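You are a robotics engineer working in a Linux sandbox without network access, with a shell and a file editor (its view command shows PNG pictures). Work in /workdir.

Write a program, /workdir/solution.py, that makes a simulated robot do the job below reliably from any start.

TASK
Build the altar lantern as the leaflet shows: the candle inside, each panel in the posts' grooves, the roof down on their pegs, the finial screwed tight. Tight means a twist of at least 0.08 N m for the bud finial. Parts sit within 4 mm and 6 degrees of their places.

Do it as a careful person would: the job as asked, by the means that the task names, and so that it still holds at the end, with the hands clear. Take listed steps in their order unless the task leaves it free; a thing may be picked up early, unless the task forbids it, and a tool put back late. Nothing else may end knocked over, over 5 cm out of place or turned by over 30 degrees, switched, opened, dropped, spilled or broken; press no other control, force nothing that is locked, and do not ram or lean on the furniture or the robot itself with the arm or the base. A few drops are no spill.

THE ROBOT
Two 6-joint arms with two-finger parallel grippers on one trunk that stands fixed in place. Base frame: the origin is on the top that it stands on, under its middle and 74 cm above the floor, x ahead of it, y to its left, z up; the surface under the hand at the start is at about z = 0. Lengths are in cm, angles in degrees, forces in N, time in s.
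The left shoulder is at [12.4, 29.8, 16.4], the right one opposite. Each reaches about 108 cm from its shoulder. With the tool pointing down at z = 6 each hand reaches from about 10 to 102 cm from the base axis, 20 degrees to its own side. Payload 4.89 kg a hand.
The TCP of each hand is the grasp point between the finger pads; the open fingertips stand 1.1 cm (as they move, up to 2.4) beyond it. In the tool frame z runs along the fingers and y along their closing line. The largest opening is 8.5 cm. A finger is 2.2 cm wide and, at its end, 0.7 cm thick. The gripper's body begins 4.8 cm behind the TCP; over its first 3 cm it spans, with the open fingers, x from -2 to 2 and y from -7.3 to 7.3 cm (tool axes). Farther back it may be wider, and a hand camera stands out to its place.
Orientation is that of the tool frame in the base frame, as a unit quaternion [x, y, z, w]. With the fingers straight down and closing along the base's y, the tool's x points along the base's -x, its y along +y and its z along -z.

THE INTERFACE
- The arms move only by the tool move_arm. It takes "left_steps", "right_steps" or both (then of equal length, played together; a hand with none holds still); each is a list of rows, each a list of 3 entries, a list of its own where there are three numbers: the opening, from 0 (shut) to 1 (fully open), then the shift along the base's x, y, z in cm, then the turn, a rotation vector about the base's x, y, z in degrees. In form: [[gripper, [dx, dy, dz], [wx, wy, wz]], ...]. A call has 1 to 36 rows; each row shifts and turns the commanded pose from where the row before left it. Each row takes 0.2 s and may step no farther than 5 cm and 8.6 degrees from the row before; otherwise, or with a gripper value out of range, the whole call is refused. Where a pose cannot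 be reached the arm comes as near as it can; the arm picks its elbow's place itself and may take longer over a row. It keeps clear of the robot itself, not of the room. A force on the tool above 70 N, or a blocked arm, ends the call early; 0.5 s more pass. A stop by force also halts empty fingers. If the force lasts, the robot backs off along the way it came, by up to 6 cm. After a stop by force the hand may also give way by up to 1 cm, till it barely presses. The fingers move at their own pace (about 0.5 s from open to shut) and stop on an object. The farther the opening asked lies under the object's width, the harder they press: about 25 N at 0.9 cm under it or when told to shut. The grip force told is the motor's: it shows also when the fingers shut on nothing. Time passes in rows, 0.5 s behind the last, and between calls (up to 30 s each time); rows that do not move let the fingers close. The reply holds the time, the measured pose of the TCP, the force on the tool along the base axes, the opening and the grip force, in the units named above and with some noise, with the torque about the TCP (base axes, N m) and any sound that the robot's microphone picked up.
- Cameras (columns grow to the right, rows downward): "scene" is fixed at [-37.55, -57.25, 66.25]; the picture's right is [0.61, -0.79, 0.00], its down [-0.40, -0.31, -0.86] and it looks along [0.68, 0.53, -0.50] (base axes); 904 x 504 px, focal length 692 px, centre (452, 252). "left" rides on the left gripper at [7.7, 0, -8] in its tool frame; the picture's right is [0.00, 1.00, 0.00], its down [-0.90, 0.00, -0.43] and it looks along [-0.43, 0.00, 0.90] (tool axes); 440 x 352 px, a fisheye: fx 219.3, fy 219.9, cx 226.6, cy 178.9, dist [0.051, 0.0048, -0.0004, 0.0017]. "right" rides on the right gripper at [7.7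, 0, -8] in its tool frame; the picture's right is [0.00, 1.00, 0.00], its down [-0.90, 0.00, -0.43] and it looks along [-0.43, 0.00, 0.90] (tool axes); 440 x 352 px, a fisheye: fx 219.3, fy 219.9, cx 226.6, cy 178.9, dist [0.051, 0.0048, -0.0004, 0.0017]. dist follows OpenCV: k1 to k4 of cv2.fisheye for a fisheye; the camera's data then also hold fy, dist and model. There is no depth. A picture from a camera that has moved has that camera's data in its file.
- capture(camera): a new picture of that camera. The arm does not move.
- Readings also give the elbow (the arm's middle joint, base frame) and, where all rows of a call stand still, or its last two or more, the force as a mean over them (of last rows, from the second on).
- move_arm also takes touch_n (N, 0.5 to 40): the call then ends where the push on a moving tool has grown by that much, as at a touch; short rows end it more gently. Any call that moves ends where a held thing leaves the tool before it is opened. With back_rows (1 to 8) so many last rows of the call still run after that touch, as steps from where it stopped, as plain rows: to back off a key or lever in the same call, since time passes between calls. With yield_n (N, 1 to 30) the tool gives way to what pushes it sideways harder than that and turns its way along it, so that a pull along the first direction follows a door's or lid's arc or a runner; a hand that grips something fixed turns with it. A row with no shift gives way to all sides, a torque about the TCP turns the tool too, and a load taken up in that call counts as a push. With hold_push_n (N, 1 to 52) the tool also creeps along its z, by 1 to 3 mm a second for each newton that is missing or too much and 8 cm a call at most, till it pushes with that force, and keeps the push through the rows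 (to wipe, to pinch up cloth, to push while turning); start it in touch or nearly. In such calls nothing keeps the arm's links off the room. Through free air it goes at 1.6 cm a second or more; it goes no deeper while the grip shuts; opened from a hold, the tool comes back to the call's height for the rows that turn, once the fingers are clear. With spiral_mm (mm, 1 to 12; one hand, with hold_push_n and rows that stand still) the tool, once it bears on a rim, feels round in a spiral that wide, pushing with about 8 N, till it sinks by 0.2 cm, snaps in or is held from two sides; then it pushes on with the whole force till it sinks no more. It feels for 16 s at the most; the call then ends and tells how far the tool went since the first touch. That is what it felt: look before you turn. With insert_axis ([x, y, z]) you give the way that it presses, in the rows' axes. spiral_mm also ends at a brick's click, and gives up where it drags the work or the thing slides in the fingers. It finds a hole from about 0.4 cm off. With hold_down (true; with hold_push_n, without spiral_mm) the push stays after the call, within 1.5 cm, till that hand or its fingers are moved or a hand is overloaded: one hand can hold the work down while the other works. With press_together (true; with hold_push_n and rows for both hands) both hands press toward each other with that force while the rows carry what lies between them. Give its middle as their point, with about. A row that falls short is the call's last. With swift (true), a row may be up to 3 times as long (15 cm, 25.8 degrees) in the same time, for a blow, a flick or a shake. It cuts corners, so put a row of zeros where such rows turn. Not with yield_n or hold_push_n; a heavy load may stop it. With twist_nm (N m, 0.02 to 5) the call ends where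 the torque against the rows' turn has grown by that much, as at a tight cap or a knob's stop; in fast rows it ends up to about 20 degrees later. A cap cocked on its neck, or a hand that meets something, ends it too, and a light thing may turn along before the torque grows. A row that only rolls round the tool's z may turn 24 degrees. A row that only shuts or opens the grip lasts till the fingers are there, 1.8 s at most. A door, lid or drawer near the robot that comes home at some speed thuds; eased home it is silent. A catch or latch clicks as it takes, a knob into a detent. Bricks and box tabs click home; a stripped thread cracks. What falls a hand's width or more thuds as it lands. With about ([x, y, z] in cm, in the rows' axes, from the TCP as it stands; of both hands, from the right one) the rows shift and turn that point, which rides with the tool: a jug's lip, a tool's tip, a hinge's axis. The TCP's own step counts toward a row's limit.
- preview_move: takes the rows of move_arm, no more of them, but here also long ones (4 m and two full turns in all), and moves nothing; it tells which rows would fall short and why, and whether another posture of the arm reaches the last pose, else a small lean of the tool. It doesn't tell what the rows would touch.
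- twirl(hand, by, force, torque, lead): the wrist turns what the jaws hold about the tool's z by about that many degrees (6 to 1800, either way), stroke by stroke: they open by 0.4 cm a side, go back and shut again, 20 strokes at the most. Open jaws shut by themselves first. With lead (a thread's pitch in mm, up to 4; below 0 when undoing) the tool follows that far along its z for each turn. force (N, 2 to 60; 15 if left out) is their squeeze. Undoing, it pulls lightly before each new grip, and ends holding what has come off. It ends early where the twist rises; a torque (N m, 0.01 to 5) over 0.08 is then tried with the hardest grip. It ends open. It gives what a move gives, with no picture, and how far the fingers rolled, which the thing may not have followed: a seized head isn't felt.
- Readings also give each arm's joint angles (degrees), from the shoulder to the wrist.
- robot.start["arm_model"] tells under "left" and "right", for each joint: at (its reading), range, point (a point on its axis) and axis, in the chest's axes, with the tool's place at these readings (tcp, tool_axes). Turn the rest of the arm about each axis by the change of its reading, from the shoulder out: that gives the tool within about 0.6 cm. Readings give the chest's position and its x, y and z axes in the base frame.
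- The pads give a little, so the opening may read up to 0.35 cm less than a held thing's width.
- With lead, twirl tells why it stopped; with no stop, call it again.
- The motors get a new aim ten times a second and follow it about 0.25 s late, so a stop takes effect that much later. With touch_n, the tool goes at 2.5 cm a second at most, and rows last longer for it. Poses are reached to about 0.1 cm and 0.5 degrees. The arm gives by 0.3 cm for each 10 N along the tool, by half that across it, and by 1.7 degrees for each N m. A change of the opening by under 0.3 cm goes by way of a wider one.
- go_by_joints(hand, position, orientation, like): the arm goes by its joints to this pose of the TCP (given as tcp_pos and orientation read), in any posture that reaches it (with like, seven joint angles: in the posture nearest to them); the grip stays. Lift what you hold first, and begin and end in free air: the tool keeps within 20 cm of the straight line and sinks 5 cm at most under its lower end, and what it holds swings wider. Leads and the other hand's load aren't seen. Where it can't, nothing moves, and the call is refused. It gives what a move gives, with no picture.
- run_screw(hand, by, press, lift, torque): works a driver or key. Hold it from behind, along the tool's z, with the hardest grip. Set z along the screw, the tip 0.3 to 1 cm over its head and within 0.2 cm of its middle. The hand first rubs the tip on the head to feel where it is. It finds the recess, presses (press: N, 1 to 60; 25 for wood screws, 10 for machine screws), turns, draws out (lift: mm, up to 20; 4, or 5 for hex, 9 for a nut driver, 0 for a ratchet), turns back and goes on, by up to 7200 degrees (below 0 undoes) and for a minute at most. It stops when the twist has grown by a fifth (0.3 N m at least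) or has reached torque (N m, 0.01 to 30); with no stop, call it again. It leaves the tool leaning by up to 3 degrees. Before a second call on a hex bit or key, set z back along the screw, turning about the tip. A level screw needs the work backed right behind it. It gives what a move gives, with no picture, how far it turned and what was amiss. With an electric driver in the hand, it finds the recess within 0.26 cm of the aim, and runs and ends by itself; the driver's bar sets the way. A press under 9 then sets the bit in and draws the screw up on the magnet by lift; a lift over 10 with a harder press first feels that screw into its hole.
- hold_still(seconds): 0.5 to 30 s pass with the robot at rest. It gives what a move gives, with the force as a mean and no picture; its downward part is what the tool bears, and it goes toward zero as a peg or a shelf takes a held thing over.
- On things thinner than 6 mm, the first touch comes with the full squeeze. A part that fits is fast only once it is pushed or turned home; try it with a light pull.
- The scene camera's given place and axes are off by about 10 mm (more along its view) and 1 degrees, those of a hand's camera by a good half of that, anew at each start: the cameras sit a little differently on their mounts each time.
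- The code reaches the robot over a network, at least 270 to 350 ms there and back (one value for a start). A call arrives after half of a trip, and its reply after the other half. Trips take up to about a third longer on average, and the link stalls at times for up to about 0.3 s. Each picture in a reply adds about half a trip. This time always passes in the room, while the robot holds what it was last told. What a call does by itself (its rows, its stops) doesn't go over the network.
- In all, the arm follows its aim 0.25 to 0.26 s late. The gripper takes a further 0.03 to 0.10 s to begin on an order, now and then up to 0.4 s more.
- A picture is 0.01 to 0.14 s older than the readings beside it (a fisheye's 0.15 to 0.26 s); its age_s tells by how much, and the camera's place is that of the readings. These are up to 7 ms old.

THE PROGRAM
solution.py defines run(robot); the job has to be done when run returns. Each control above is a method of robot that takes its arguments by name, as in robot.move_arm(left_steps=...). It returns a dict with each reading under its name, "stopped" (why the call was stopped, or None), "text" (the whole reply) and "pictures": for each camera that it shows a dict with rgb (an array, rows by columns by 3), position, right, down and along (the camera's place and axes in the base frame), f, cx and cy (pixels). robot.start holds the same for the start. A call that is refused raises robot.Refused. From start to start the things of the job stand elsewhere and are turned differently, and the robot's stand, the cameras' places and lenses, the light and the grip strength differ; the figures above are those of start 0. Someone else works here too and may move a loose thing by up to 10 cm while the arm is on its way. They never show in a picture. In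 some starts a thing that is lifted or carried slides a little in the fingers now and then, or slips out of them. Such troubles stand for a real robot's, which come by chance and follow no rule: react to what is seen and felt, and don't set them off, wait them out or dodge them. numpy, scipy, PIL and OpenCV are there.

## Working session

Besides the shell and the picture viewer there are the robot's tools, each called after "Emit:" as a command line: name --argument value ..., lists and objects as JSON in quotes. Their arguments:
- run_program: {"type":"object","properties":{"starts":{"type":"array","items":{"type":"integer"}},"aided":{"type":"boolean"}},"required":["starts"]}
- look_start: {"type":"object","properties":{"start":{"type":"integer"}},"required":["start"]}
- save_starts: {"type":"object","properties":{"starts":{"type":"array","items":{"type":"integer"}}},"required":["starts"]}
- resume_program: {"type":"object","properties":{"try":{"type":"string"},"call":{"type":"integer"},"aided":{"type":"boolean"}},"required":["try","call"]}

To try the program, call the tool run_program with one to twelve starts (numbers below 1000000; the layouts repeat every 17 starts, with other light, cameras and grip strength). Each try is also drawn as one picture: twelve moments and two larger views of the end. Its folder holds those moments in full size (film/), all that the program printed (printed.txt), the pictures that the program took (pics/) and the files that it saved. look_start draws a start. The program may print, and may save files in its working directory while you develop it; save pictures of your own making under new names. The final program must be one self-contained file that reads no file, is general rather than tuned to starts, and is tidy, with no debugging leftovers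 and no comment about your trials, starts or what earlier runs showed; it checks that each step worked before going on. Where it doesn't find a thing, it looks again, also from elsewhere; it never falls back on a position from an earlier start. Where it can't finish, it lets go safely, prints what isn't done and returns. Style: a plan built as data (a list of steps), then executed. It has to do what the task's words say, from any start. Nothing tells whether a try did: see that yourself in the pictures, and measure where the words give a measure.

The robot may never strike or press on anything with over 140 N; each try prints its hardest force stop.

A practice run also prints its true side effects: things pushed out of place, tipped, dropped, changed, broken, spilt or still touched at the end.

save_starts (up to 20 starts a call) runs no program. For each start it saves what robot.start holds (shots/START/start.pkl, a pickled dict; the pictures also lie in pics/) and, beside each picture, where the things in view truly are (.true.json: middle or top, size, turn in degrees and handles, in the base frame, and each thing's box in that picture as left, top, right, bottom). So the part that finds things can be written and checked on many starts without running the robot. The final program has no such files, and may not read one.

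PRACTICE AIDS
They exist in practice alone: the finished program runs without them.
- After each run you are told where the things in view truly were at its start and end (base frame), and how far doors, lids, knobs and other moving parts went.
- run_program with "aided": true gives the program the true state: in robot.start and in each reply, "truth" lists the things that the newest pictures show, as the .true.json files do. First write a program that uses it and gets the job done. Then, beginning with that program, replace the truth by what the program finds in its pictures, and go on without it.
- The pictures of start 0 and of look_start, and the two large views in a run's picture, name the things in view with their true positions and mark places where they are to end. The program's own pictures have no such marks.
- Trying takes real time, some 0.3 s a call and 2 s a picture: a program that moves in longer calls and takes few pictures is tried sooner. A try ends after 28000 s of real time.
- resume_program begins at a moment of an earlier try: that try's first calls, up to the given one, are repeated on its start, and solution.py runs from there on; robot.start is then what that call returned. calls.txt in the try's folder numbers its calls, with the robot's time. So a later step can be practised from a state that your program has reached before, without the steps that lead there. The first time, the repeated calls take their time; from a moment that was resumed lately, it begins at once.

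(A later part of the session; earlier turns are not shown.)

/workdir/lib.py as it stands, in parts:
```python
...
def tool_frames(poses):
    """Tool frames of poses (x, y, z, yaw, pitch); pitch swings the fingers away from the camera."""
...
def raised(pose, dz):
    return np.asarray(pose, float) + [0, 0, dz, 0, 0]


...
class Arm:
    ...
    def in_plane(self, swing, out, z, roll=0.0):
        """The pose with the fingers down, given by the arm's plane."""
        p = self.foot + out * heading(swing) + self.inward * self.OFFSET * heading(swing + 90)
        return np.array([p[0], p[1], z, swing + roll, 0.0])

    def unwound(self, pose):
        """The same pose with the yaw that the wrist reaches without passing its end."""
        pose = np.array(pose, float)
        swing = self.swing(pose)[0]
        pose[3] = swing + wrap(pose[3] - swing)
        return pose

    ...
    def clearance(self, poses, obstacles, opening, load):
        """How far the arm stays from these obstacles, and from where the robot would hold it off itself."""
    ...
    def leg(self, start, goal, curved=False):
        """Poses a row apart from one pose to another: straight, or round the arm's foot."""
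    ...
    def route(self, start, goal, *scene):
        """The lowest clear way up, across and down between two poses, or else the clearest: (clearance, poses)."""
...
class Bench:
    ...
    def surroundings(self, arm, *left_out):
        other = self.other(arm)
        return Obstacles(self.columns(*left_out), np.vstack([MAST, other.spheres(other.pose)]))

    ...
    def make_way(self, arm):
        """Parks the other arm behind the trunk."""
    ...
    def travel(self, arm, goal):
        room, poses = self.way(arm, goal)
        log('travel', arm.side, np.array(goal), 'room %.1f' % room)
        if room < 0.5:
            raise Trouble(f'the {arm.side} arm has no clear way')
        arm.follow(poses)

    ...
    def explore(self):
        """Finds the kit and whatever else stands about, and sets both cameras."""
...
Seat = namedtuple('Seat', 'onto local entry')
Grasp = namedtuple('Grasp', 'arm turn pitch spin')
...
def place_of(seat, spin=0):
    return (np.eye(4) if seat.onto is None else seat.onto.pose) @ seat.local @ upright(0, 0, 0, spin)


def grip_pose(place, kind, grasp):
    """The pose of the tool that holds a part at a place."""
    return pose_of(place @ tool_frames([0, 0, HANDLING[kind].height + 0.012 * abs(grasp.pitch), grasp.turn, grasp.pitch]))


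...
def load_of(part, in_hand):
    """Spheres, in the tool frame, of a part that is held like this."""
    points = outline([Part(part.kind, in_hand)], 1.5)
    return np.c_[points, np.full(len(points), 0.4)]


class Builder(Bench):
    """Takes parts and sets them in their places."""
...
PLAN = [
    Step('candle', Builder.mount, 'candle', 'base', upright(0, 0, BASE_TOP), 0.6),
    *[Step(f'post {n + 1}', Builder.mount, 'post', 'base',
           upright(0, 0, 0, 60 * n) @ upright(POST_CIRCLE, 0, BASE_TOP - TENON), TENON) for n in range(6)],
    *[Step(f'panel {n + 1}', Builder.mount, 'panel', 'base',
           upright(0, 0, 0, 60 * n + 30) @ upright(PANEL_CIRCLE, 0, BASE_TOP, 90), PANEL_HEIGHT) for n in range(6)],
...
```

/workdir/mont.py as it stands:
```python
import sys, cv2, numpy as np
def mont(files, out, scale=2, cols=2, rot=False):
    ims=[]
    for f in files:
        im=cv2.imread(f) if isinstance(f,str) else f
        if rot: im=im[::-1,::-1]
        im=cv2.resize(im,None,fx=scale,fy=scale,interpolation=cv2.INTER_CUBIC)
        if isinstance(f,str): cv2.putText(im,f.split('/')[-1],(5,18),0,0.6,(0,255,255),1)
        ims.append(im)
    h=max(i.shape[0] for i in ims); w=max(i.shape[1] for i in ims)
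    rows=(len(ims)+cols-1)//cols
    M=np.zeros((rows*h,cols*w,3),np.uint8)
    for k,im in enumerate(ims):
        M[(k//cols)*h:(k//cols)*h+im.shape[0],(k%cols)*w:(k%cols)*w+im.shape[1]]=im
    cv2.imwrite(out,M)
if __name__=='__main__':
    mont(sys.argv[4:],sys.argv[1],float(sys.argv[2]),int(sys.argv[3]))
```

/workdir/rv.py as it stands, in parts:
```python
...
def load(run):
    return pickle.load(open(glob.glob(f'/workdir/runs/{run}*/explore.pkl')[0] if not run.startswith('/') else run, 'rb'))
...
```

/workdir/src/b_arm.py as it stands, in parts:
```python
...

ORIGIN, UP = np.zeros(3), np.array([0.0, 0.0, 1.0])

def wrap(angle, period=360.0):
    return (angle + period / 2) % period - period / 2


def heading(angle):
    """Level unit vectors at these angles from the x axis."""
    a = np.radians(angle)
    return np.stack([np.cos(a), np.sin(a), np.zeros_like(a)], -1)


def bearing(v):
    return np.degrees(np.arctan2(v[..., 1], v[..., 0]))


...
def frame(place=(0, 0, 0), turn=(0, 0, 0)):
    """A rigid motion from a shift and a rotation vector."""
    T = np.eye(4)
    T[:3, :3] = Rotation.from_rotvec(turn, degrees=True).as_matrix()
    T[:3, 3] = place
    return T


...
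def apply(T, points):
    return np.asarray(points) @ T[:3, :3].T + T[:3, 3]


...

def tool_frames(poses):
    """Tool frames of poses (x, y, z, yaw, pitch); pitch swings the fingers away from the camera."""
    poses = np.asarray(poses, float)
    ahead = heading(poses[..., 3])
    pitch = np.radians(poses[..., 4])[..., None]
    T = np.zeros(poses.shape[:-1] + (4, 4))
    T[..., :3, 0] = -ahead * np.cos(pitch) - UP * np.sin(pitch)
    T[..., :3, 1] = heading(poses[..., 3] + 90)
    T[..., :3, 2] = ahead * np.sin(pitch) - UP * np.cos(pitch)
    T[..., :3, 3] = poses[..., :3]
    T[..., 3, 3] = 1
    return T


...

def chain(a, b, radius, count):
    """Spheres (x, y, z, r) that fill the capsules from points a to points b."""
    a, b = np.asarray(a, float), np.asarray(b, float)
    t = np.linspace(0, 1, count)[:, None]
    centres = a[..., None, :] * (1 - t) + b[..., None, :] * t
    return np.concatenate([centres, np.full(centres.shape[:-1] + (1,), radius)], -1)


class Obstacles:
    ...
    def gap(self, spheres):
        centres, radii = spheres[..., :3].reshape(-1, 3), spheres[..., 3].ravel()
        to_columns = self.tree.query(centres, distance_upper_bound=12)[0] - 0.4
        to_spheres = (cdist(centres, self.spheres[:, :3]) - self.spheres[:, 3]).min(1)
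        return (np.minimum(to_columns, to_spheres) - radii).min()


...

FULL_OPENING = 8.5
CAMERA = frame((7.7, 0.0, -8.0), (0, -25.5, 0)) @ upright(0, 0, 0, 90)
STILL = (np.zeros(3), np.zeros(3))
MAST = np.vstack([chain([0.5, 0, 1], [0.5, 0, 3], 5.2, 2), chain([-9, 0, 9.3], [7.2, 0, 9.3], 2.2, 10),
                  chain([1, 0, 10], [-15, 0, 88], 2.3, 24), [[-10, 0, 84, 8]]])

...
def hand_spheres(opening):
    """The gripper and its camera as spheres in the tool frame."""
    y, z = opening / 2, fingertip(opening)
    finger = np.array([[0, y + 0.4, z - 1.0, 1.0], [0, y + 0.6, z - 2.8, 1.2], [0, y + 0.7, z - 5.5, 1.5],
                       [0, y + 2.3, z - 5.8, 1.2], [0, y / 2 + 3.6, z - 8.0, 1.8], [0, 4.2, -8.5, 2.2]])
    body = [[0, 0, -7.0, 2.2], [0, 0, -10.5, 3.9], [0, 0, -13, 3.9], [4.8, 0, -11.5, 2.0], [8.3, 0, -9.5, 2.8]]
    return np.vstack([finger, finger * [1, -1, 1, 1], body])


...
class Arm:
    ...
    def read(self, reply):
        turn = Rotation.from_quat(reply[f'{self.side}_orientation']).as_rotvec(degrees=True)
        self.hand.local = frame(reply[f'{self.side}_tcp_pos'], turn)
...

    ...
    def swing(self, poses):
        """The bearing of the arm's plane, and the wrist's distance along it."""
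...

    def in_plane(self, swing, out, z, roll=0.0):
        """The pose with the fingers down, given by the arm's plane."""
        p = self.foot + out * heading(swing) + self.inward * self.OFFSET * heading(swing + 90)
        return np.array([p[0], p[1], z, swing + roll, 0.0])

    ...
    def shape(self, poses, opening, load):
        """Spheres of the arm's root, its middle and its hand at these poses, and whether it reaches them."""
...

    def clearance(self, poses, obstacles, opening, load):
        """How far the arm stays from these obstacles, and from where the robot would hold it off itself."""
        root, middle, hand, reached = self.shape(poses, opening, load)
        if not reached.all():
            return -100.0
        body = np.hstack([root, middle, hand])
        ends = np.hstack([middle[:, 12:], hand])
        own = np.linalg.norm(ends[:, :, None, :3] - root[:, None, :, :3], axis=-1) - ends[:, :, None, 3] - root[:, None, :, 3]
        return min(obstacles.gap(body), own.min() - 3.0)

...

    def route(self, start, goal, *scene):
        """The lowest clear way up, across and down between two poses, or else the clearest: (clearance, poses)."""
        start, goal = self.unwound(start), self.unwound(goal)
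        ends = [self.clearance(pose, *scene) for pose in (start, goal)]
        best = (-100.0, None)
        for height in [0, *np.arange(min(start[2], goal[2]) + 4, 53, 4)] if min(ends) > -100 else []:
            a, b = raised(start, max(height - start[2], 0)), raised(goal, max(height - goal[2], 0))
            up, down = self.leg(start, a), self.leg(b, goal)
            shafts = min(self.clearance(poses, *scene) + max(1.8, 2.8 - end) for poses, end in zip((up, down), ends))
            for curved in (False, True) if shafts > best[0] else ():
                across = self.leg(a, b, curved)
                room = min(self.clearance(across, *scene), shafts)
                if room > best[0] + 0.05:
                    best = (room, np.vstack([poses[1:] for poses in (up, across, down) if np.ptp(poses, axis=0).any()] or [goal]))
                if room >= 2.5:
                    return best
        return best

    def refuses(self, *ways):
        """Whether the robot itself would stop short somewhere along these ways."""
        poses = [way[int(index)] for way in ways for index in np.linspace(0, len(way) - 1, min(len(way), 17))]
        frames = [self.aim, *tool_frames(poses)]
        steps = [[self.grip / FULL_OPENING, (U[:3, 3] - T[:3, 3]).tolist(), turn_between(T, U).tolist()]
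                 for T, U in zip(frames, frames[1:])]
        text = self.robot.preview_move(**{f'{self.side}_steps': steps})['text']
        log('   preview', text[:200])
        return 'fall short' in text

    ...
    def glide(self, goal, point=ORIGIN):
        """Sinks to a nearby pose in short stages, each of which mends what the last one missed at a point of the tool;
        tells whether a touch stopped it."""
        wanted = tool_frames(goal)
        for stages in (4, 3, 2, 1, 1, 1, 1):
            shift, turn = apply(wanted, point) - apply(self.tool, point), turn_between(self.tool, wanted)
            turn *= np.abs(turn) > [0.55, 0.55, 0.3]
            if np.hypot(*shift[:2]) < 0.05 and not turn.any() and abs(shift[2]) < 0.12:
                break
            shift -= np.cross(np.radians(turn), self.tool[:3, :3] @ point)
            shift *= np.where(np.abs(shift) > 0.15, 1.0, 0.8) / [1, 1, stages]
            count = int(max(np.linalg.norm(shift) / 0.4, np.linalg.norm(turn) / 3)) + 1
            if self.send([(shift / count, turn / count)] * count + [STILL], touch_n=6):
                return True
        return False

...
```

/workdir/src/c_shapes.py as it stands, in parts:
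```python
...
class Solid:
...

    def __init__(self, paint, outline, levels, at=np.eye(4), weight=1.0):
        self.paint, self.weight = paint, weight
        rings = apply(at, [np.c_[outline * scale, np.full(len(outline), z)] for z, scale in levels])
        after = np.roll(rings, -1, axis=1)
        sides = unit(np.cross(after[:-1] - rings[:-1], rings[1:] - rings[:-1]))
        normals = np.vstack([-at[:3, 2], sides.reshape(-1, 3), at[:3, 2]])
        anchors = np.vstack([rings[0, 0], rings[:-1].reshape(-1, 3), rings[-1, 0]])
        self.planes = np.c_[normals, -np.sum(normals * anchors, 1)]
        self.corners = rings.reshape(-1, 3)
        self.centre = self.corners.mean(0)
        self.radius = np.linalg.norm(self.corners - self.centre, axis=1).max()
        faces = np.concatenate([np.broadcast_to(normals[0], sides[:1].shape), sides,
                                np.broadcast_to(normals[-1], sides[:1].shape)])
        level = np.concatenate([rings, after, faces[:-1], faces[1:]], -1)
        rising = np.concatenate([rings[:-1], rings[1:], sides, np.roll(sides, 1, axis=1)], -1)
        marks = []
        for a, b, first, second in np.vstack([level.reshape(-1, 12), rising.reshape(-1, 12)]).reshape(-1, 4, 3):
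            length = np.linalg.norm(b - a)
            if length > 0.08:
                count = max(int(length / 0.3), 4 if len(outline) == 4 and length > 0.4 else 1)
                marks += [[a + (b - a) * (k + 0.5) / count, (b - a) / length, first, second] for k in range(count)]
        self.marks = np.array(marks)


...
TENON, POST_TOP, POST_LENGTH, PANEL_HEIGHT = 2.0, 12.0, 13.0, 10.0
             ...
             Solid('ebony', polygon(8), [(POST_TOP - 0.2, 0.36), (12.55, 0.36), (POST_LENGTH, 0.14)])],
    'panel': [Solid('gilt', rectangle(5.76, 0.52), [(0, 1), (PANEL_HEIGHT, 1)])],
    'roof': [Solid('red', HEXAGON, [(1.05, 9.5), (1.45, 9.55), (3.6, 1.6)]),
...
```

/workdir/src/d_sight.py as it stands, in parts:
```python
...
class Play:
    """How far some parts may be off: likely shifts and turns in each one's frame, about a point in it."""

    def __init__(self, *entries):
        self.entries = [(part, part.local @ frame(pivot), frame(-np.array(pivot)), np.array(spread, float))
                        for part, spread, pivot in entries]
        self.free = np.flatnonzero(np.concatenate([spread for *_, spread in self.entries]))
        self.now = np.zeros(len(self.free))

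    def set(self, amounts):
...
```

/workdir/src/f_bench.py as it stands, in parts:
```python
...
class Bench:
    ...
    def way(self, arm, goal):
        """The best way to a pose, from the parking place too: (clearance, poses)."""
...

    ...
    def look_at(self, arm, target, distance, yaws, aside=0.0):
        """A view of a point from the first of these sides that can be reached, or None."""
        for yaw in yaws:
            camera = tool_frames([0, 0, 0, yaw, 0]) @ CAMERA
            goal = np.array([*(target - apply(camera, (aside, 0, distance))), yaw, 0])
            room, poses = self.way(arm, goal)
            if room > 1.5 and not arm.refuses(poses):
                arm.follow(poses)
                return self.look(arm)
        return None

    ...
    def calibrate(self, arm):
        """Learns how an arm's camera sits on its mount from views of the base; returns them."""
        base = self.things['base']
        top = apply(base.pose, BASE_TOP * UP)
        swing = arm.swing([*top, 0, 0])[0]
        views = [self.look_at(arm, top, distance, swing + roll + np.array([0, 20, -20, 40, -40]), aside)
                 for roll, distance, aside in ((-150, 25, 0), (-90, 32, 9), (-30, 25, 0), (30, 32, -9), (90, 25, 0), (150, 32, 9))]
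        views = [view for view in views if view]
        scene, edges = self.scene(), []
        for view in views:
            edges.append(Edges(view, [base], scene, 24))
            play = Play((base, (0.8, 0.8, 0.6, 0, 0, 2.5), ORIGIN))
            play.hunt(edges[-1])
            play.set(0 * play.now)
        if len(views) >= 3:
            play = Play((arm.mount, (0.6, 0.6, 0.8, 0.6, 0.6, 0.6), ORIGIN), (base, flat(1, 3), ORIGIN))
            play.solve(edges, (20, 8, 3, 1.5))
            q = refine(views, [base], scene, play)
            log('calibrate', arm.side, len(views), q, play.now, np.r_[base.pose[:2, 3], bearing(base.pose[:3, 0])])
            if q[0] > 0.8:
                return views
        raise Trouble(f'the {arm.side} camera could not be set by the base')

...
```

View /workdir/view/a.png

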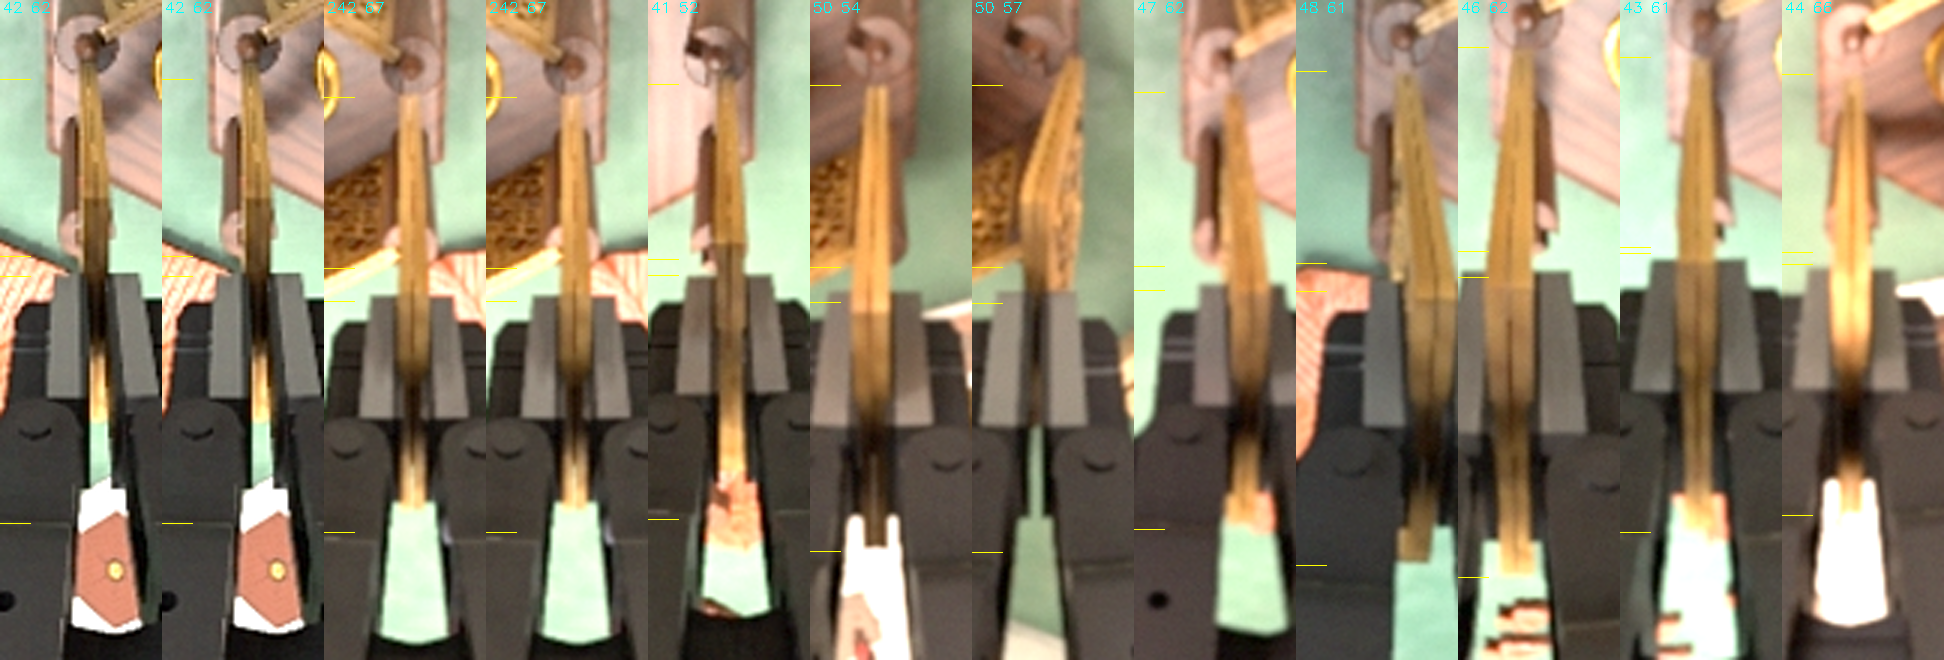

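```bash
cd /workdir; cat heldset.py; cat summ.py; cat > mock.py <<'E'
# planning only: exact arms, places and clutter from a saved look of a dev run
import lib, pickle, sys, time, os, glob
from lib import *
from rv import load
L = []
lib.log = lambda *a: L.append(' '.join(map(str, a))); lib.trace = lambda *a: None
class Mock:
    def __init__(s):
        r = {}
        for k, p in (('left', [49.3, 49.7, 38]), ('right', [55.7, -7, 38])):
            r.update({k + '_tcp_pos': p, k + '_orientation': [0, 1, 0, 0], k + '_contact_force': [0, 0, 0], k + '_width': 8.5})
        s.start = dict(r, arm_model={'left': {'point': [[6, 42, 0]]}, 'right': {'point': [[6, -42, 0]]}}, stopped=None, text=''); s.now = dict(s.start); s.rows = 0
    def move_arm(s, **kw):
        k = 'left' if 'left_steps' in kw else 'right'
        p = np.array(s.now[k + '_tcp_pos'], float); R = Rotation.from_quat(s.now[k + '_orientation'])
        for g, d, w in kw[k + '_steps']: p += d; R = Rotation.from_rotvec(w, degrees=True) * R; s.rows += 1
        s.now = dict(s.now, **{k + '_tcp_pos': p, k + '_orientation': R.as_quat(), k + '_width': g * 8.5}); return s.now
    def preview_move(s, **kw): return s.now
def setup(o):
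    b = Builder(Mock())
    for p, (k, l, c) in zip(b.parts, o['parts']):
        p.local = l.copy(); p.carrier = None if c is None else b.arms[o['side'] == 'left'].hand if c == 'hand' else b.parts[c]
    b.missing = []; b.clutter = o['clutter']
    R, Lf = b.arms; b.make_way(R); b.travel(R, R.in_plane(10, 40, 40)); b.make_way(Lf); b.travel(Lf, Lf.in_plane(-10, 40, 40))
    return b
E
cat > t13.py <<'E'
from mock import *
O=load('020_start50'); b=setup(O[56]); R=b.arms[0]; b.make_way(R)
part=[p for p in b.parts if p.kind=='panel'][2]; step=PLAN[9]; seat=Seat(b.things['base'],step.local,step.entry); g=Grasp(R,0,0,180)
take,put=grip_pose(part.pose,'panel',g),grip_pose(place_of(seat,180),'panel',g)
ld=load_of(part,np.linalg.inv(tool_frames(take))@part.pose)
sc=b.surroundings(R,part),0.5,ld
s,e=R.unwound(raised(take,3)),R.unwound(raised(put,12.2))
room,poses=R.route(s,e,*sc); print(room); 
for p in poses: print(p, R.clearance(p,*sc))
print(R.clearance(s,*sc))
for h in range(16,50,4):
    a,c=raised(s,max(h-s[2],0)),raised(e,max(h-e[2],0)); print(h,[round(R.clearance(x,*sc),1) for x in (R.leg(s,a),R.leg(a,c),R.leg(a,c,True),R.leg(c,e))])
E
OMP_NUM_THREADS=1 python t13.py
```

```text
import sys
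from rv import *
NAMES={'post':('lantern post',6.5),'panel':('pierced panel',5.0),'candle':('battery candle',3.1),'roof':('lantern roof',3.2),'finial':('bud finial',2.1)}
def heldshots(pats):
    for pat in pats:
        for d in sorted(glob.glob(f'/workdir/runs/{pat}*')):
            O=load(d+'/explore.pkl')
            for i,o in enumerate(O):
                if any(c=='hand' for _,_,c in o['parts']):
                    s=Shot(o); n,h=NAMES[s.held.kind]; s.tag=f"{d.split('start')[-1]}#{i}"
                    c=apply(s.held.pose,h*UP); T=s.truth.get(n,[])
                    if not T: continue
                    t=min(T,key=lambda t:np.linalg.norm(t['centre']-c)); s.true=t; s.mid=h
                    s.err=lambda s=s: (np.array(s.true['centre'])-apply(s.held.pose,s.mid*UP))@s.hand.pose[:3,:3]
                    if np.linalg.norm(s.err())<4: yield s
if __name__=='__main__':
    last=None
    for s in heldshots(sys.argv[1:]):
        e=s.err(); st=s.tag.split('#')[0]
        if st!=last: print('\n'+st,end=': '); last=st
        print(f"{s.held.kind[:3]}{e[2]:.1f}"+(f"(x{e[0]:.1f})" if abs(e[0])>0.15 else '')+(f"(t{s.true['tilt']})" if s.true['tilt'] else ''),end=' ')
import sys, glob, re
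for pat in sys.argv[1:]:
  for d in sorted(glob.glob(f'runs/{pat}*')):
    L=open(d+'/log.txt').read().split('\n'); out=[]; cur=None
    for l in L:
        if l.startswith('STEP'): cur=[l[5:].split(' cpu')[0].replace('panel ','L').replace('post ','P'),0,0,'']; out.append(cur); cpu=l.split('cpu')[-1]
        elif cur is None: continue
        elif l.startswith('approach') or l.startswith('upright'): cur[3]=l.split()[1][0]
        elif l.startswith('PROBE'): cur[1]+=1
        elif l.startswith('PUSHED'): cur[2]+=1
        elif l.startswith('find') : cur[0]+='?'
        elif l.startswith('TROUBLE') : cur[0]+='!'
        elif l.startswith('CRASH') : cur[0]+='CRASH'
    print(d[5:], ' '.join(f"{n}{a}" + (f"({p},{q})" if p>1 or q else '') for n,p,q,a in out), 'cpu', cpu)
0.5089365914957689
[40.75 35.9  15.27 -2.6   0.  ] 1.7040132761067954
[40.75 35.9  17.93 -2.6   0.  ] 1.7012497623779792
[40.75 35.9  20.6  -2.6   0.  ] 1.8911530445408173
[39.41 32.55 21.17  3.71  0.  ] 5.1345465985678755
[38.06 29.2  21.74 10.02  0.  ] 8.260715976009344
[36.71 25.84 22.31 16.33  0.  ] 8.41564015565266
[35.36 22.49 22.89 22.64  0.  ] 4.910469481825222
[34.02 19.13 23.46 28.95  0.  ] 2.1930034590036898
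[32.67 15.78 24.03 35.26  0.  ] 0.6383437952199483
[31.32 12.43 24.6  41.57  0.  ] 0.5089365914957689
0.7127541108851781
16 [np.float64(0.7), np.float64(0.3), np.float64(0.2), np.float64(0.5)]
20 [np.float64(0.7), np.float64(0.5), np.float64(0.5), np.float64(0.5)]
24 [np.float64(0.7), np.float64(0.5), np.float64(0.5), np.float64(0.5)]
28 [-100.0, -100.0, -100.0, np.float64(0.5)]
32 [-100.0, -100.0, -100.0, np.float64(0.5)]
36 [-100.0, -100.0, -100.0, np.float64(0.5)]
40 [-100.0, -100.0, -100.0, np.float64(0.5)]
44 [-100.0, -100.0, -100.0, np.float64(0.5)]
48 [-100.0, -100.0, -100.0, np.float64(0.5)]
```

```bash
cd /workdir; grep -h "TWIRL" runs/020_start4[23]/log.txt | cut -c1-420 | tail -8; grep -h "TWIRL.*twist" runs/020*/log.txt | cut -c1-230; cat > t12.py <<'E'
from rv import *
import glob,os
for d in sorted(glob.glob('runs/01[6-9]_*')+glob.glob('runs/02*')):
    if not os.path.exists(d+'/explore.pkl'): continue
    O=pickle.load(open(d+'/explore.pkl','rb')); last={}; out=[]
    for i,o in enumerate(O):
        for t in o.get('truth') or []:
            n=t['name']
            if n in ('battery candle','lantern roof','bud finial','lantern base') and t['foot_top_z'][0]<0.2:
                c=np.array(t['centre'][:2])
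                if n in last and np.linalg.norm(c-last[n][0])>0.25: out.append((n[-6:],last[n][1],i,last[n][0],c))
                last[n]=(c,i)
    if out: print(d,out)
E
OMP_NUM_THREADS=1 python t12.py; python -c "import scipy;print(scipy.__version__)"
```

```text
TWIRL 5.0 [-0.02 -0.04 -0.5  -0.03 -0.17] None .7, 0.0, 81.0, 58.3, 89.8, -0.1]
TWIRL 5.894444444444445 [-0.02 -0.1  -0.53 56.77 -0.57] the twist at the wrist rose to the torque asked for  55.46]
TWIRL 1.0 [   0.02   -0.02    0.   -179.93   -0.09] None 2.4, 0.0, 80.8, 58.2, 90.0, 0.2]
TWIRL 2.0 [   0.01   -0.02   -0.11 -180.03    0.15] None 2.4, 0.0, 80.8, 58.2, 90.0, 0.2]
TWIRL 3.0 [  -0.06   -0.06   -0.14 -180.18    0.72] None 2.4, 0.0, 80.8, 58.2, 90.0, 0.2]
TWIRL 4.0 [  -0.02   -0.02   -0.31 -180.18    0.04] None 2.4, 0.0, 80.8, 58.2, 90.0, 0.2]
TWIRL 5.0 [  -0.01   -0.01   -0.38 -180.03    0.21] None 2.4, 0.0, 80.8, 58.2, 90.0, 0.2]
TWIRL 5.863888888888889 [   0.09    0.04   -0.54 -119.67    0.16] the twist at the wrist rose to the torque asked for  55.63]
TWIRL 5.883333333333333 [  -0.06   -0.07   -0.54 -123.84    0.52] the twist at the wrist rose to the torque asked for , 55.65]
TWIRL 5.883333333333333 [  -0.02    0.05   -0.53 -120.24   -0.53] the twist at the wrist rose to the torque asked for 5, 58.93]
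TWIRL 5.8805555555555555 [ 0.04  0.17 -0.49 56.15  1.05] the twist at the wrist rose to the torque asked for  55.76]
TWIRL 5.894444444444445 [-0.02 -0.1  -0.53 56.77 -0.57] the twist at the wrist rose to the torque asked for  55.46]
TWIRL 5.863888888888889 [   0.09    0.04   -0.54 -119.67    0.16] the twist at the wrist rose to the torque asked for  55.63]
TWIRL 5.8694444444444445 [  -0.06   -0.01   -0.59 -119.99   -0.21] the twist at the wrist rose to the torque asked for , 55.64]
TWIRL 5.8805555555555555 [   0.01   -0.02   -0.38 -120.8    -0.5 ] the twist at the wrist rose to the torque asked for 5.61]
TWIRL 5.872222222222222 [-0.    0.1  -0.58 57.16 -0.35] the twist at the wrist rose to the torque asked for 55.38]
TWIRL 5.894444444444445 [-0.08  0.08 -0.52 56.77 -0.26] the twist at the wrist rose to the torque asked for  55.53]
TWIRL 5.883333333333333 [   0.07   -0.08   -0.54 -120.88   -0.5 ] the twist at the wrist rose to the torque asked for 5.51]
runs/018_start1 [('candle', 29, 30, array([ 12.6, -24.7]), array([ 17.2, -15.9]))]
runs/018_start6 [('candle', 29, 30, array([ 19.7, -36.9]), array([ 20.4, -45.5]))]
runs/019_start34 [('candle', 29, 30, array([10.8, 10.6]), array([3.5, 7.8]))]
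runs/020_start44 [('finial', 73, 74, array([ 16.2, -28.5]), array([ 26.1, -27.1]))]
runs/020_start49 [('candle', 29, 30, array([ 33. , -10.7]), array([ 40.1, -10.4]))]
runs/020_start50 [('n roof', 28, 29, array([ 37.5, -16.1]), array([ 32.4, -16. ]))]
1.16.1
```

```bash
cd /workdir; cp -r src src_020; python - <<'E'
import re
def sub(f, old, new, n=1):
    s=open(f).read(); assert s.count(old)>=1, (f, old); assert n!=1 or s.count(old)==1, (f, old, s.count(old)); open(f,'w').write(s.replace(old,new))
f='src/b_arm.py'
s=open(f).read()
a=s.index('def tool_frames'); b=s.index('def chain')
s=s[:a]+'''def tool_pose(place, yaw, pitch=0.0):
    """A pose (x, y, z, yaw, roll, pitch); pitch swings the fingers away from the camera, roll tilts their closing line."""
    return np.array([*place, yaw, 0.0, pitch])


def tool_frames(poses):
    poses = np.asarray(poses, float)
    yaw, (roll, pitch) = poses[..., 3], np.radians([poses[..., 4:5], poses[..., 5:]])
    ahead, aside = heading(yaw), heading(yaw + 90)
    over = UP * np.cos(roll) - aside * np.sin(roll)
    T = np.zeros(poses.shape[:-1] + (4, 4))
    T[..., :3, 0] = -ahead * np.cos(pitch) - over * np.sin(pitch)
    T[..., :3, 1] = aside * np.cos(roll) + UP * np.sin(roll)
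    T[..., :3, 2] = ahead * np.sin(pitch) - over * np.cos(pitch)
    T[..., :3, 3] = poses[..., :3]
    T[..., 3, 3] = 1
    return T


def pose_of(T):
    yaw = wrap(bearing(T[:3, 1]) - 90)
    ahead = heading(yaw) @ T[:3, :3]
    return np.array([*T[:3, 3], yaw, *np.degrees([np.arcsin(T[2, 1]), np.arctan2(ahead[2], -ahead[0])])])


def raised(pose, dz):
    return pose + np.array([0, 0, dz, 0, 0, 0])


'''+s[b:]
open(f,'w').write(s)
sub(f,"chain([-9, 0, 9.3], [7.2, 0, 9.3], 2.2, 10),\n                  chain([1, 0, 10], [-15, 0, 88], 2.3, 24), [[-10, 0, 84, 8]]])",
 "*[chain([-9, y, 9], [5.5, y, 9], 1.6, 11) for y in (-1.2, 1.2)],\n                  chain([1, 0, 10], [-15, 0, 88], 2.3, 24), [[-10, 0, 84, 8]]])")
sub(f,"        return np.array([p[0], p[1], z, swing + roll, 0.0])","        return tool_pose(p + z * UP, swing + roll)")
sub(f,"    return np.vstack([finger, finger * [1, -1, 1, 1], body])","    return np.vstack([body, *zip(finger[::-1], finger[::-1] * [1, -1, 1, 1])])")
sub(f,'"""The gripper and its camera as spheres in the tool frame."""','"""The gripper and its camera as spheres in the tool frame; the last two are the fingertips."""')
s=open(f).read()
a=s.index('    def clearance'); b=s.index('    def leg')
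s=s[:a]+'''    def gaps(self, poses, obstacles, opening, load, floor=-1.0):
        """How far the arm stays from the obstacles, from where the robot holds it off itself, and the hand from both
        the obstacles and a level floor."""
        root, middle, hand, reached = self.shape(poses, opening, load)
        if not reached.all():
            return np.full(3, -100.0)
        ends = np.hstack([middle[:, 12:], hand])
        own = np.linalg.norm(ends[:, :, None, :3] - root[:, None, :, :3], axis=-1) - ends[:, :, None, 3] - root[:, None, :, 3]
        low = np.hstack([middle, hand if floor > 0 else hand[:, :-2 - len(load)]])
        return np.array([obstacles.gap(np.hstack([root, middle])), own.min() - 3.0,
                         min(obstacles.gap(hand), (low[..., 2] - low[..., 3]).min() - floor)])

    def clearance(self, poses, *scene):
        return self.gaps(poses, *scene).min()

'''+s[b:]
a=s.index('    def route'); b=s.index('    def refuses')
s=s[:a]+'''    def route(self, start, goal, *scene):
        """The lowest clear way up, across and down between two poses, or else the clearest: (clearance, poses)."""
        start, goal = self.unwound(start), self.unwound(goal)
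        allowed = [np.maximum(1.8, 2.8 - self.gaps(pose, *scene)) for pose in (start, goal)]
        best, merit = (-100.0, None), -100.0
        for height in [0, *np.arange(min(start[2], goal[2]) + 4, 53, 4)] if np.max(allowed) < 100 else []:
            a, b = raised(start, max(height - start[2], 0)), raised(goal, max(height - goal[2], 0))
            up, down = self.leg(start, a), self.leg(b, goal)
            shafts = np.min([self.gaps(poses, *scene) + more for poses, more in zip((up, down), allowed)], 0)
            for curved in (False, True) if shafts.min() > 0 else ():
                across = self.leg(a, b, curved)
                gaps = np.min([self.gaps(across, *scene, LOOSE_HEIGHT), shafts, [2.5] * 3], 0)
                if gaps.sum() + 10 * min(gaps.min(), 0.6) > merit + 0.1:
                    merit = gaps.sum() + 10 * min(gaps.min(), 0.6)
                    best = gaps.min(), np.vstack([poses[1:] for poses in (up, across, down) if np.ptp(poses, axis=0).any()] or [goal])
                if gaps.min() == 2.5:
                    return best
        return best

'''+s[b:]
open(f,'w').write(s)
sub(f,"FULL_OPENING = 8.5\n","FULL_OPENING = 8.5\nLOOSE_HEIGHT = 6.3  # of the tallest thing that someone may have put in the way\n")
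sub(f,"turn *= np.abs(turn) > [0.55, 0.55, 0.3]","turn *= np.abs(turn) > [0.55, 0.55, 0.3]")

f='src/c_shapes.py'
sub(f,"at=np.eye(4), weight=1.0):","at=np.eye(4), weight=1.0, fewest=4):")
sub(f,"4 if len(outline) == 4 and length > 0.4 else 1)","fewest if len(outline) == 4 and length > 0.4 else 1)")
sub(f,"[(0, 1), (PANEL_HEIGHT, 1)])]","[(0, 1), (PANEL_HEIGHT, 1)], fewest=10)]")

f='src/d_sight.py'
sub(f,"likely shifts and turns in each one's frame, about a point in it.","likely shifts and turns, each in a frame that is fixed in its part.")
sub(f,"part.local @ frame(pivot), frame(-np.array(pivot)),","part.local @ pivot, np.linalg.inv(pivot),")
for f in ('src/f_bench.py',):
    s=open(f).read(); s=re.sub(r'\), ORIGIN\)', '), OWN)', s); open(f,'w').write(s)
sub('src/b_arm.py',"ORIGIN, UP = np.zeros(3), np.array([0.0, 0.0, 1.0])","ORIGIN, UP, OWN = np.zeros(3), np.array([0.0, 0.0, 1.0]), np.eye(4)")
f='src/f_bench.py'
sub(f,"""            camera = tool_frames([0, 0, 0, yaw, 0]) @ CAMERA
            goal = np.array([*(target - apply(camera, (aside, 0, distance))), yaw, 0])
            room, poses = self.way(arm, goal)""","""            camera = tool_frames(tool_pose(ORIGIN, yaw)) @ CAMERA
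            room, poses = self.way(arm, tool_pose(target - apply(camera, (aside, 0, distance)), yaw))""")
sub(f,"arm.swing([*top, 0, 0])[0]","arm.swing(tool_pose(top, 0))[0]")
E
grep -n "OWN\|ORIGIN" src/f_bench.py; grep -h INSPECT runs/019*/log.txt runs/020*/log.txt | python -c "
import sys,re,numpy as np,collections
D=collections.defaultdict(list)
for l in sys.stdin:
    w=l.replace('[',' ').replace(']',' ').split(); D[w[1]].append(list(map(float,w[2:])))
for k,v in D.items(): v=np.array(v); print(k,len(v),v.min(0),v.max(0))"
```

```text
111:            camera = tool_frames(tool_pose(ORIGIN, yaw)) @ CAMERA
129:        track(best[0], group, scene, Play((thing, flat(0.7, turn), OWN)))
130:        return refine(best, group, scene, Play((thing, flat(0.5, turn), OWN)))[0]
176:            play = Play((base, (0.8, 0.8, 0.6, 0, 0, 2.5), OWN))
180:            play = Play((arm.mount, (0.6, 0.6, 0.8, 0.6, 0.6, 0.6), OWN), (base, flat(1, 3), OWN))
candle 17 [ 8.0e-01  4.3e+01 -4.0e-02 -4.0e-02  4.0e-02 -1.9e-01 -1.3e-01 -0.0e+00] [ 9.7e-01  4.5e+01  3.0e-02  6.0e-02  1.4e-01  1.7e-01  1.4e-01 -0.0e+00]
post 102 [ 7.80e-01  1.20e+02  0.00e+00 -2.00e-02 -1.60e-01 -2.00e-01 -1.00e-02
 -2.28e+00] [9.90e-01 1.59e+02 1.00e-01 4.00e-02 9.00e-02 1.00e-01 4.60e-01 2.18e+00]
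panel 92 [ 0.68 36.   -0.06 -0.04 -0.13 -0.2  -0.2  -0.57] [ 1.   47.    0.    0.05  0.06  0.16 -0.    0.9 ]
roof 15 [ 7.90e-01  1.98e+02 -1.00e-02  0.00e+00 -1.00e-02 -3.10e-01 -2.00e-01
 -6.00e-02] [ 9.20e-01  2.09e+02 -0.00e+00  1.00e-02  6.00e-02  1.80e-01  1.20e-01
  9.00e-02]
finial 30 [ 0.61 34.   -0.06 -0.05 -0.22 -0.13 -0.13  0.  ] [9.3e-01 4.4e+01 1.0e-02 7.0e-02 5.0e-02 9.0e-02 7.0e-02 0.0e+00]
```

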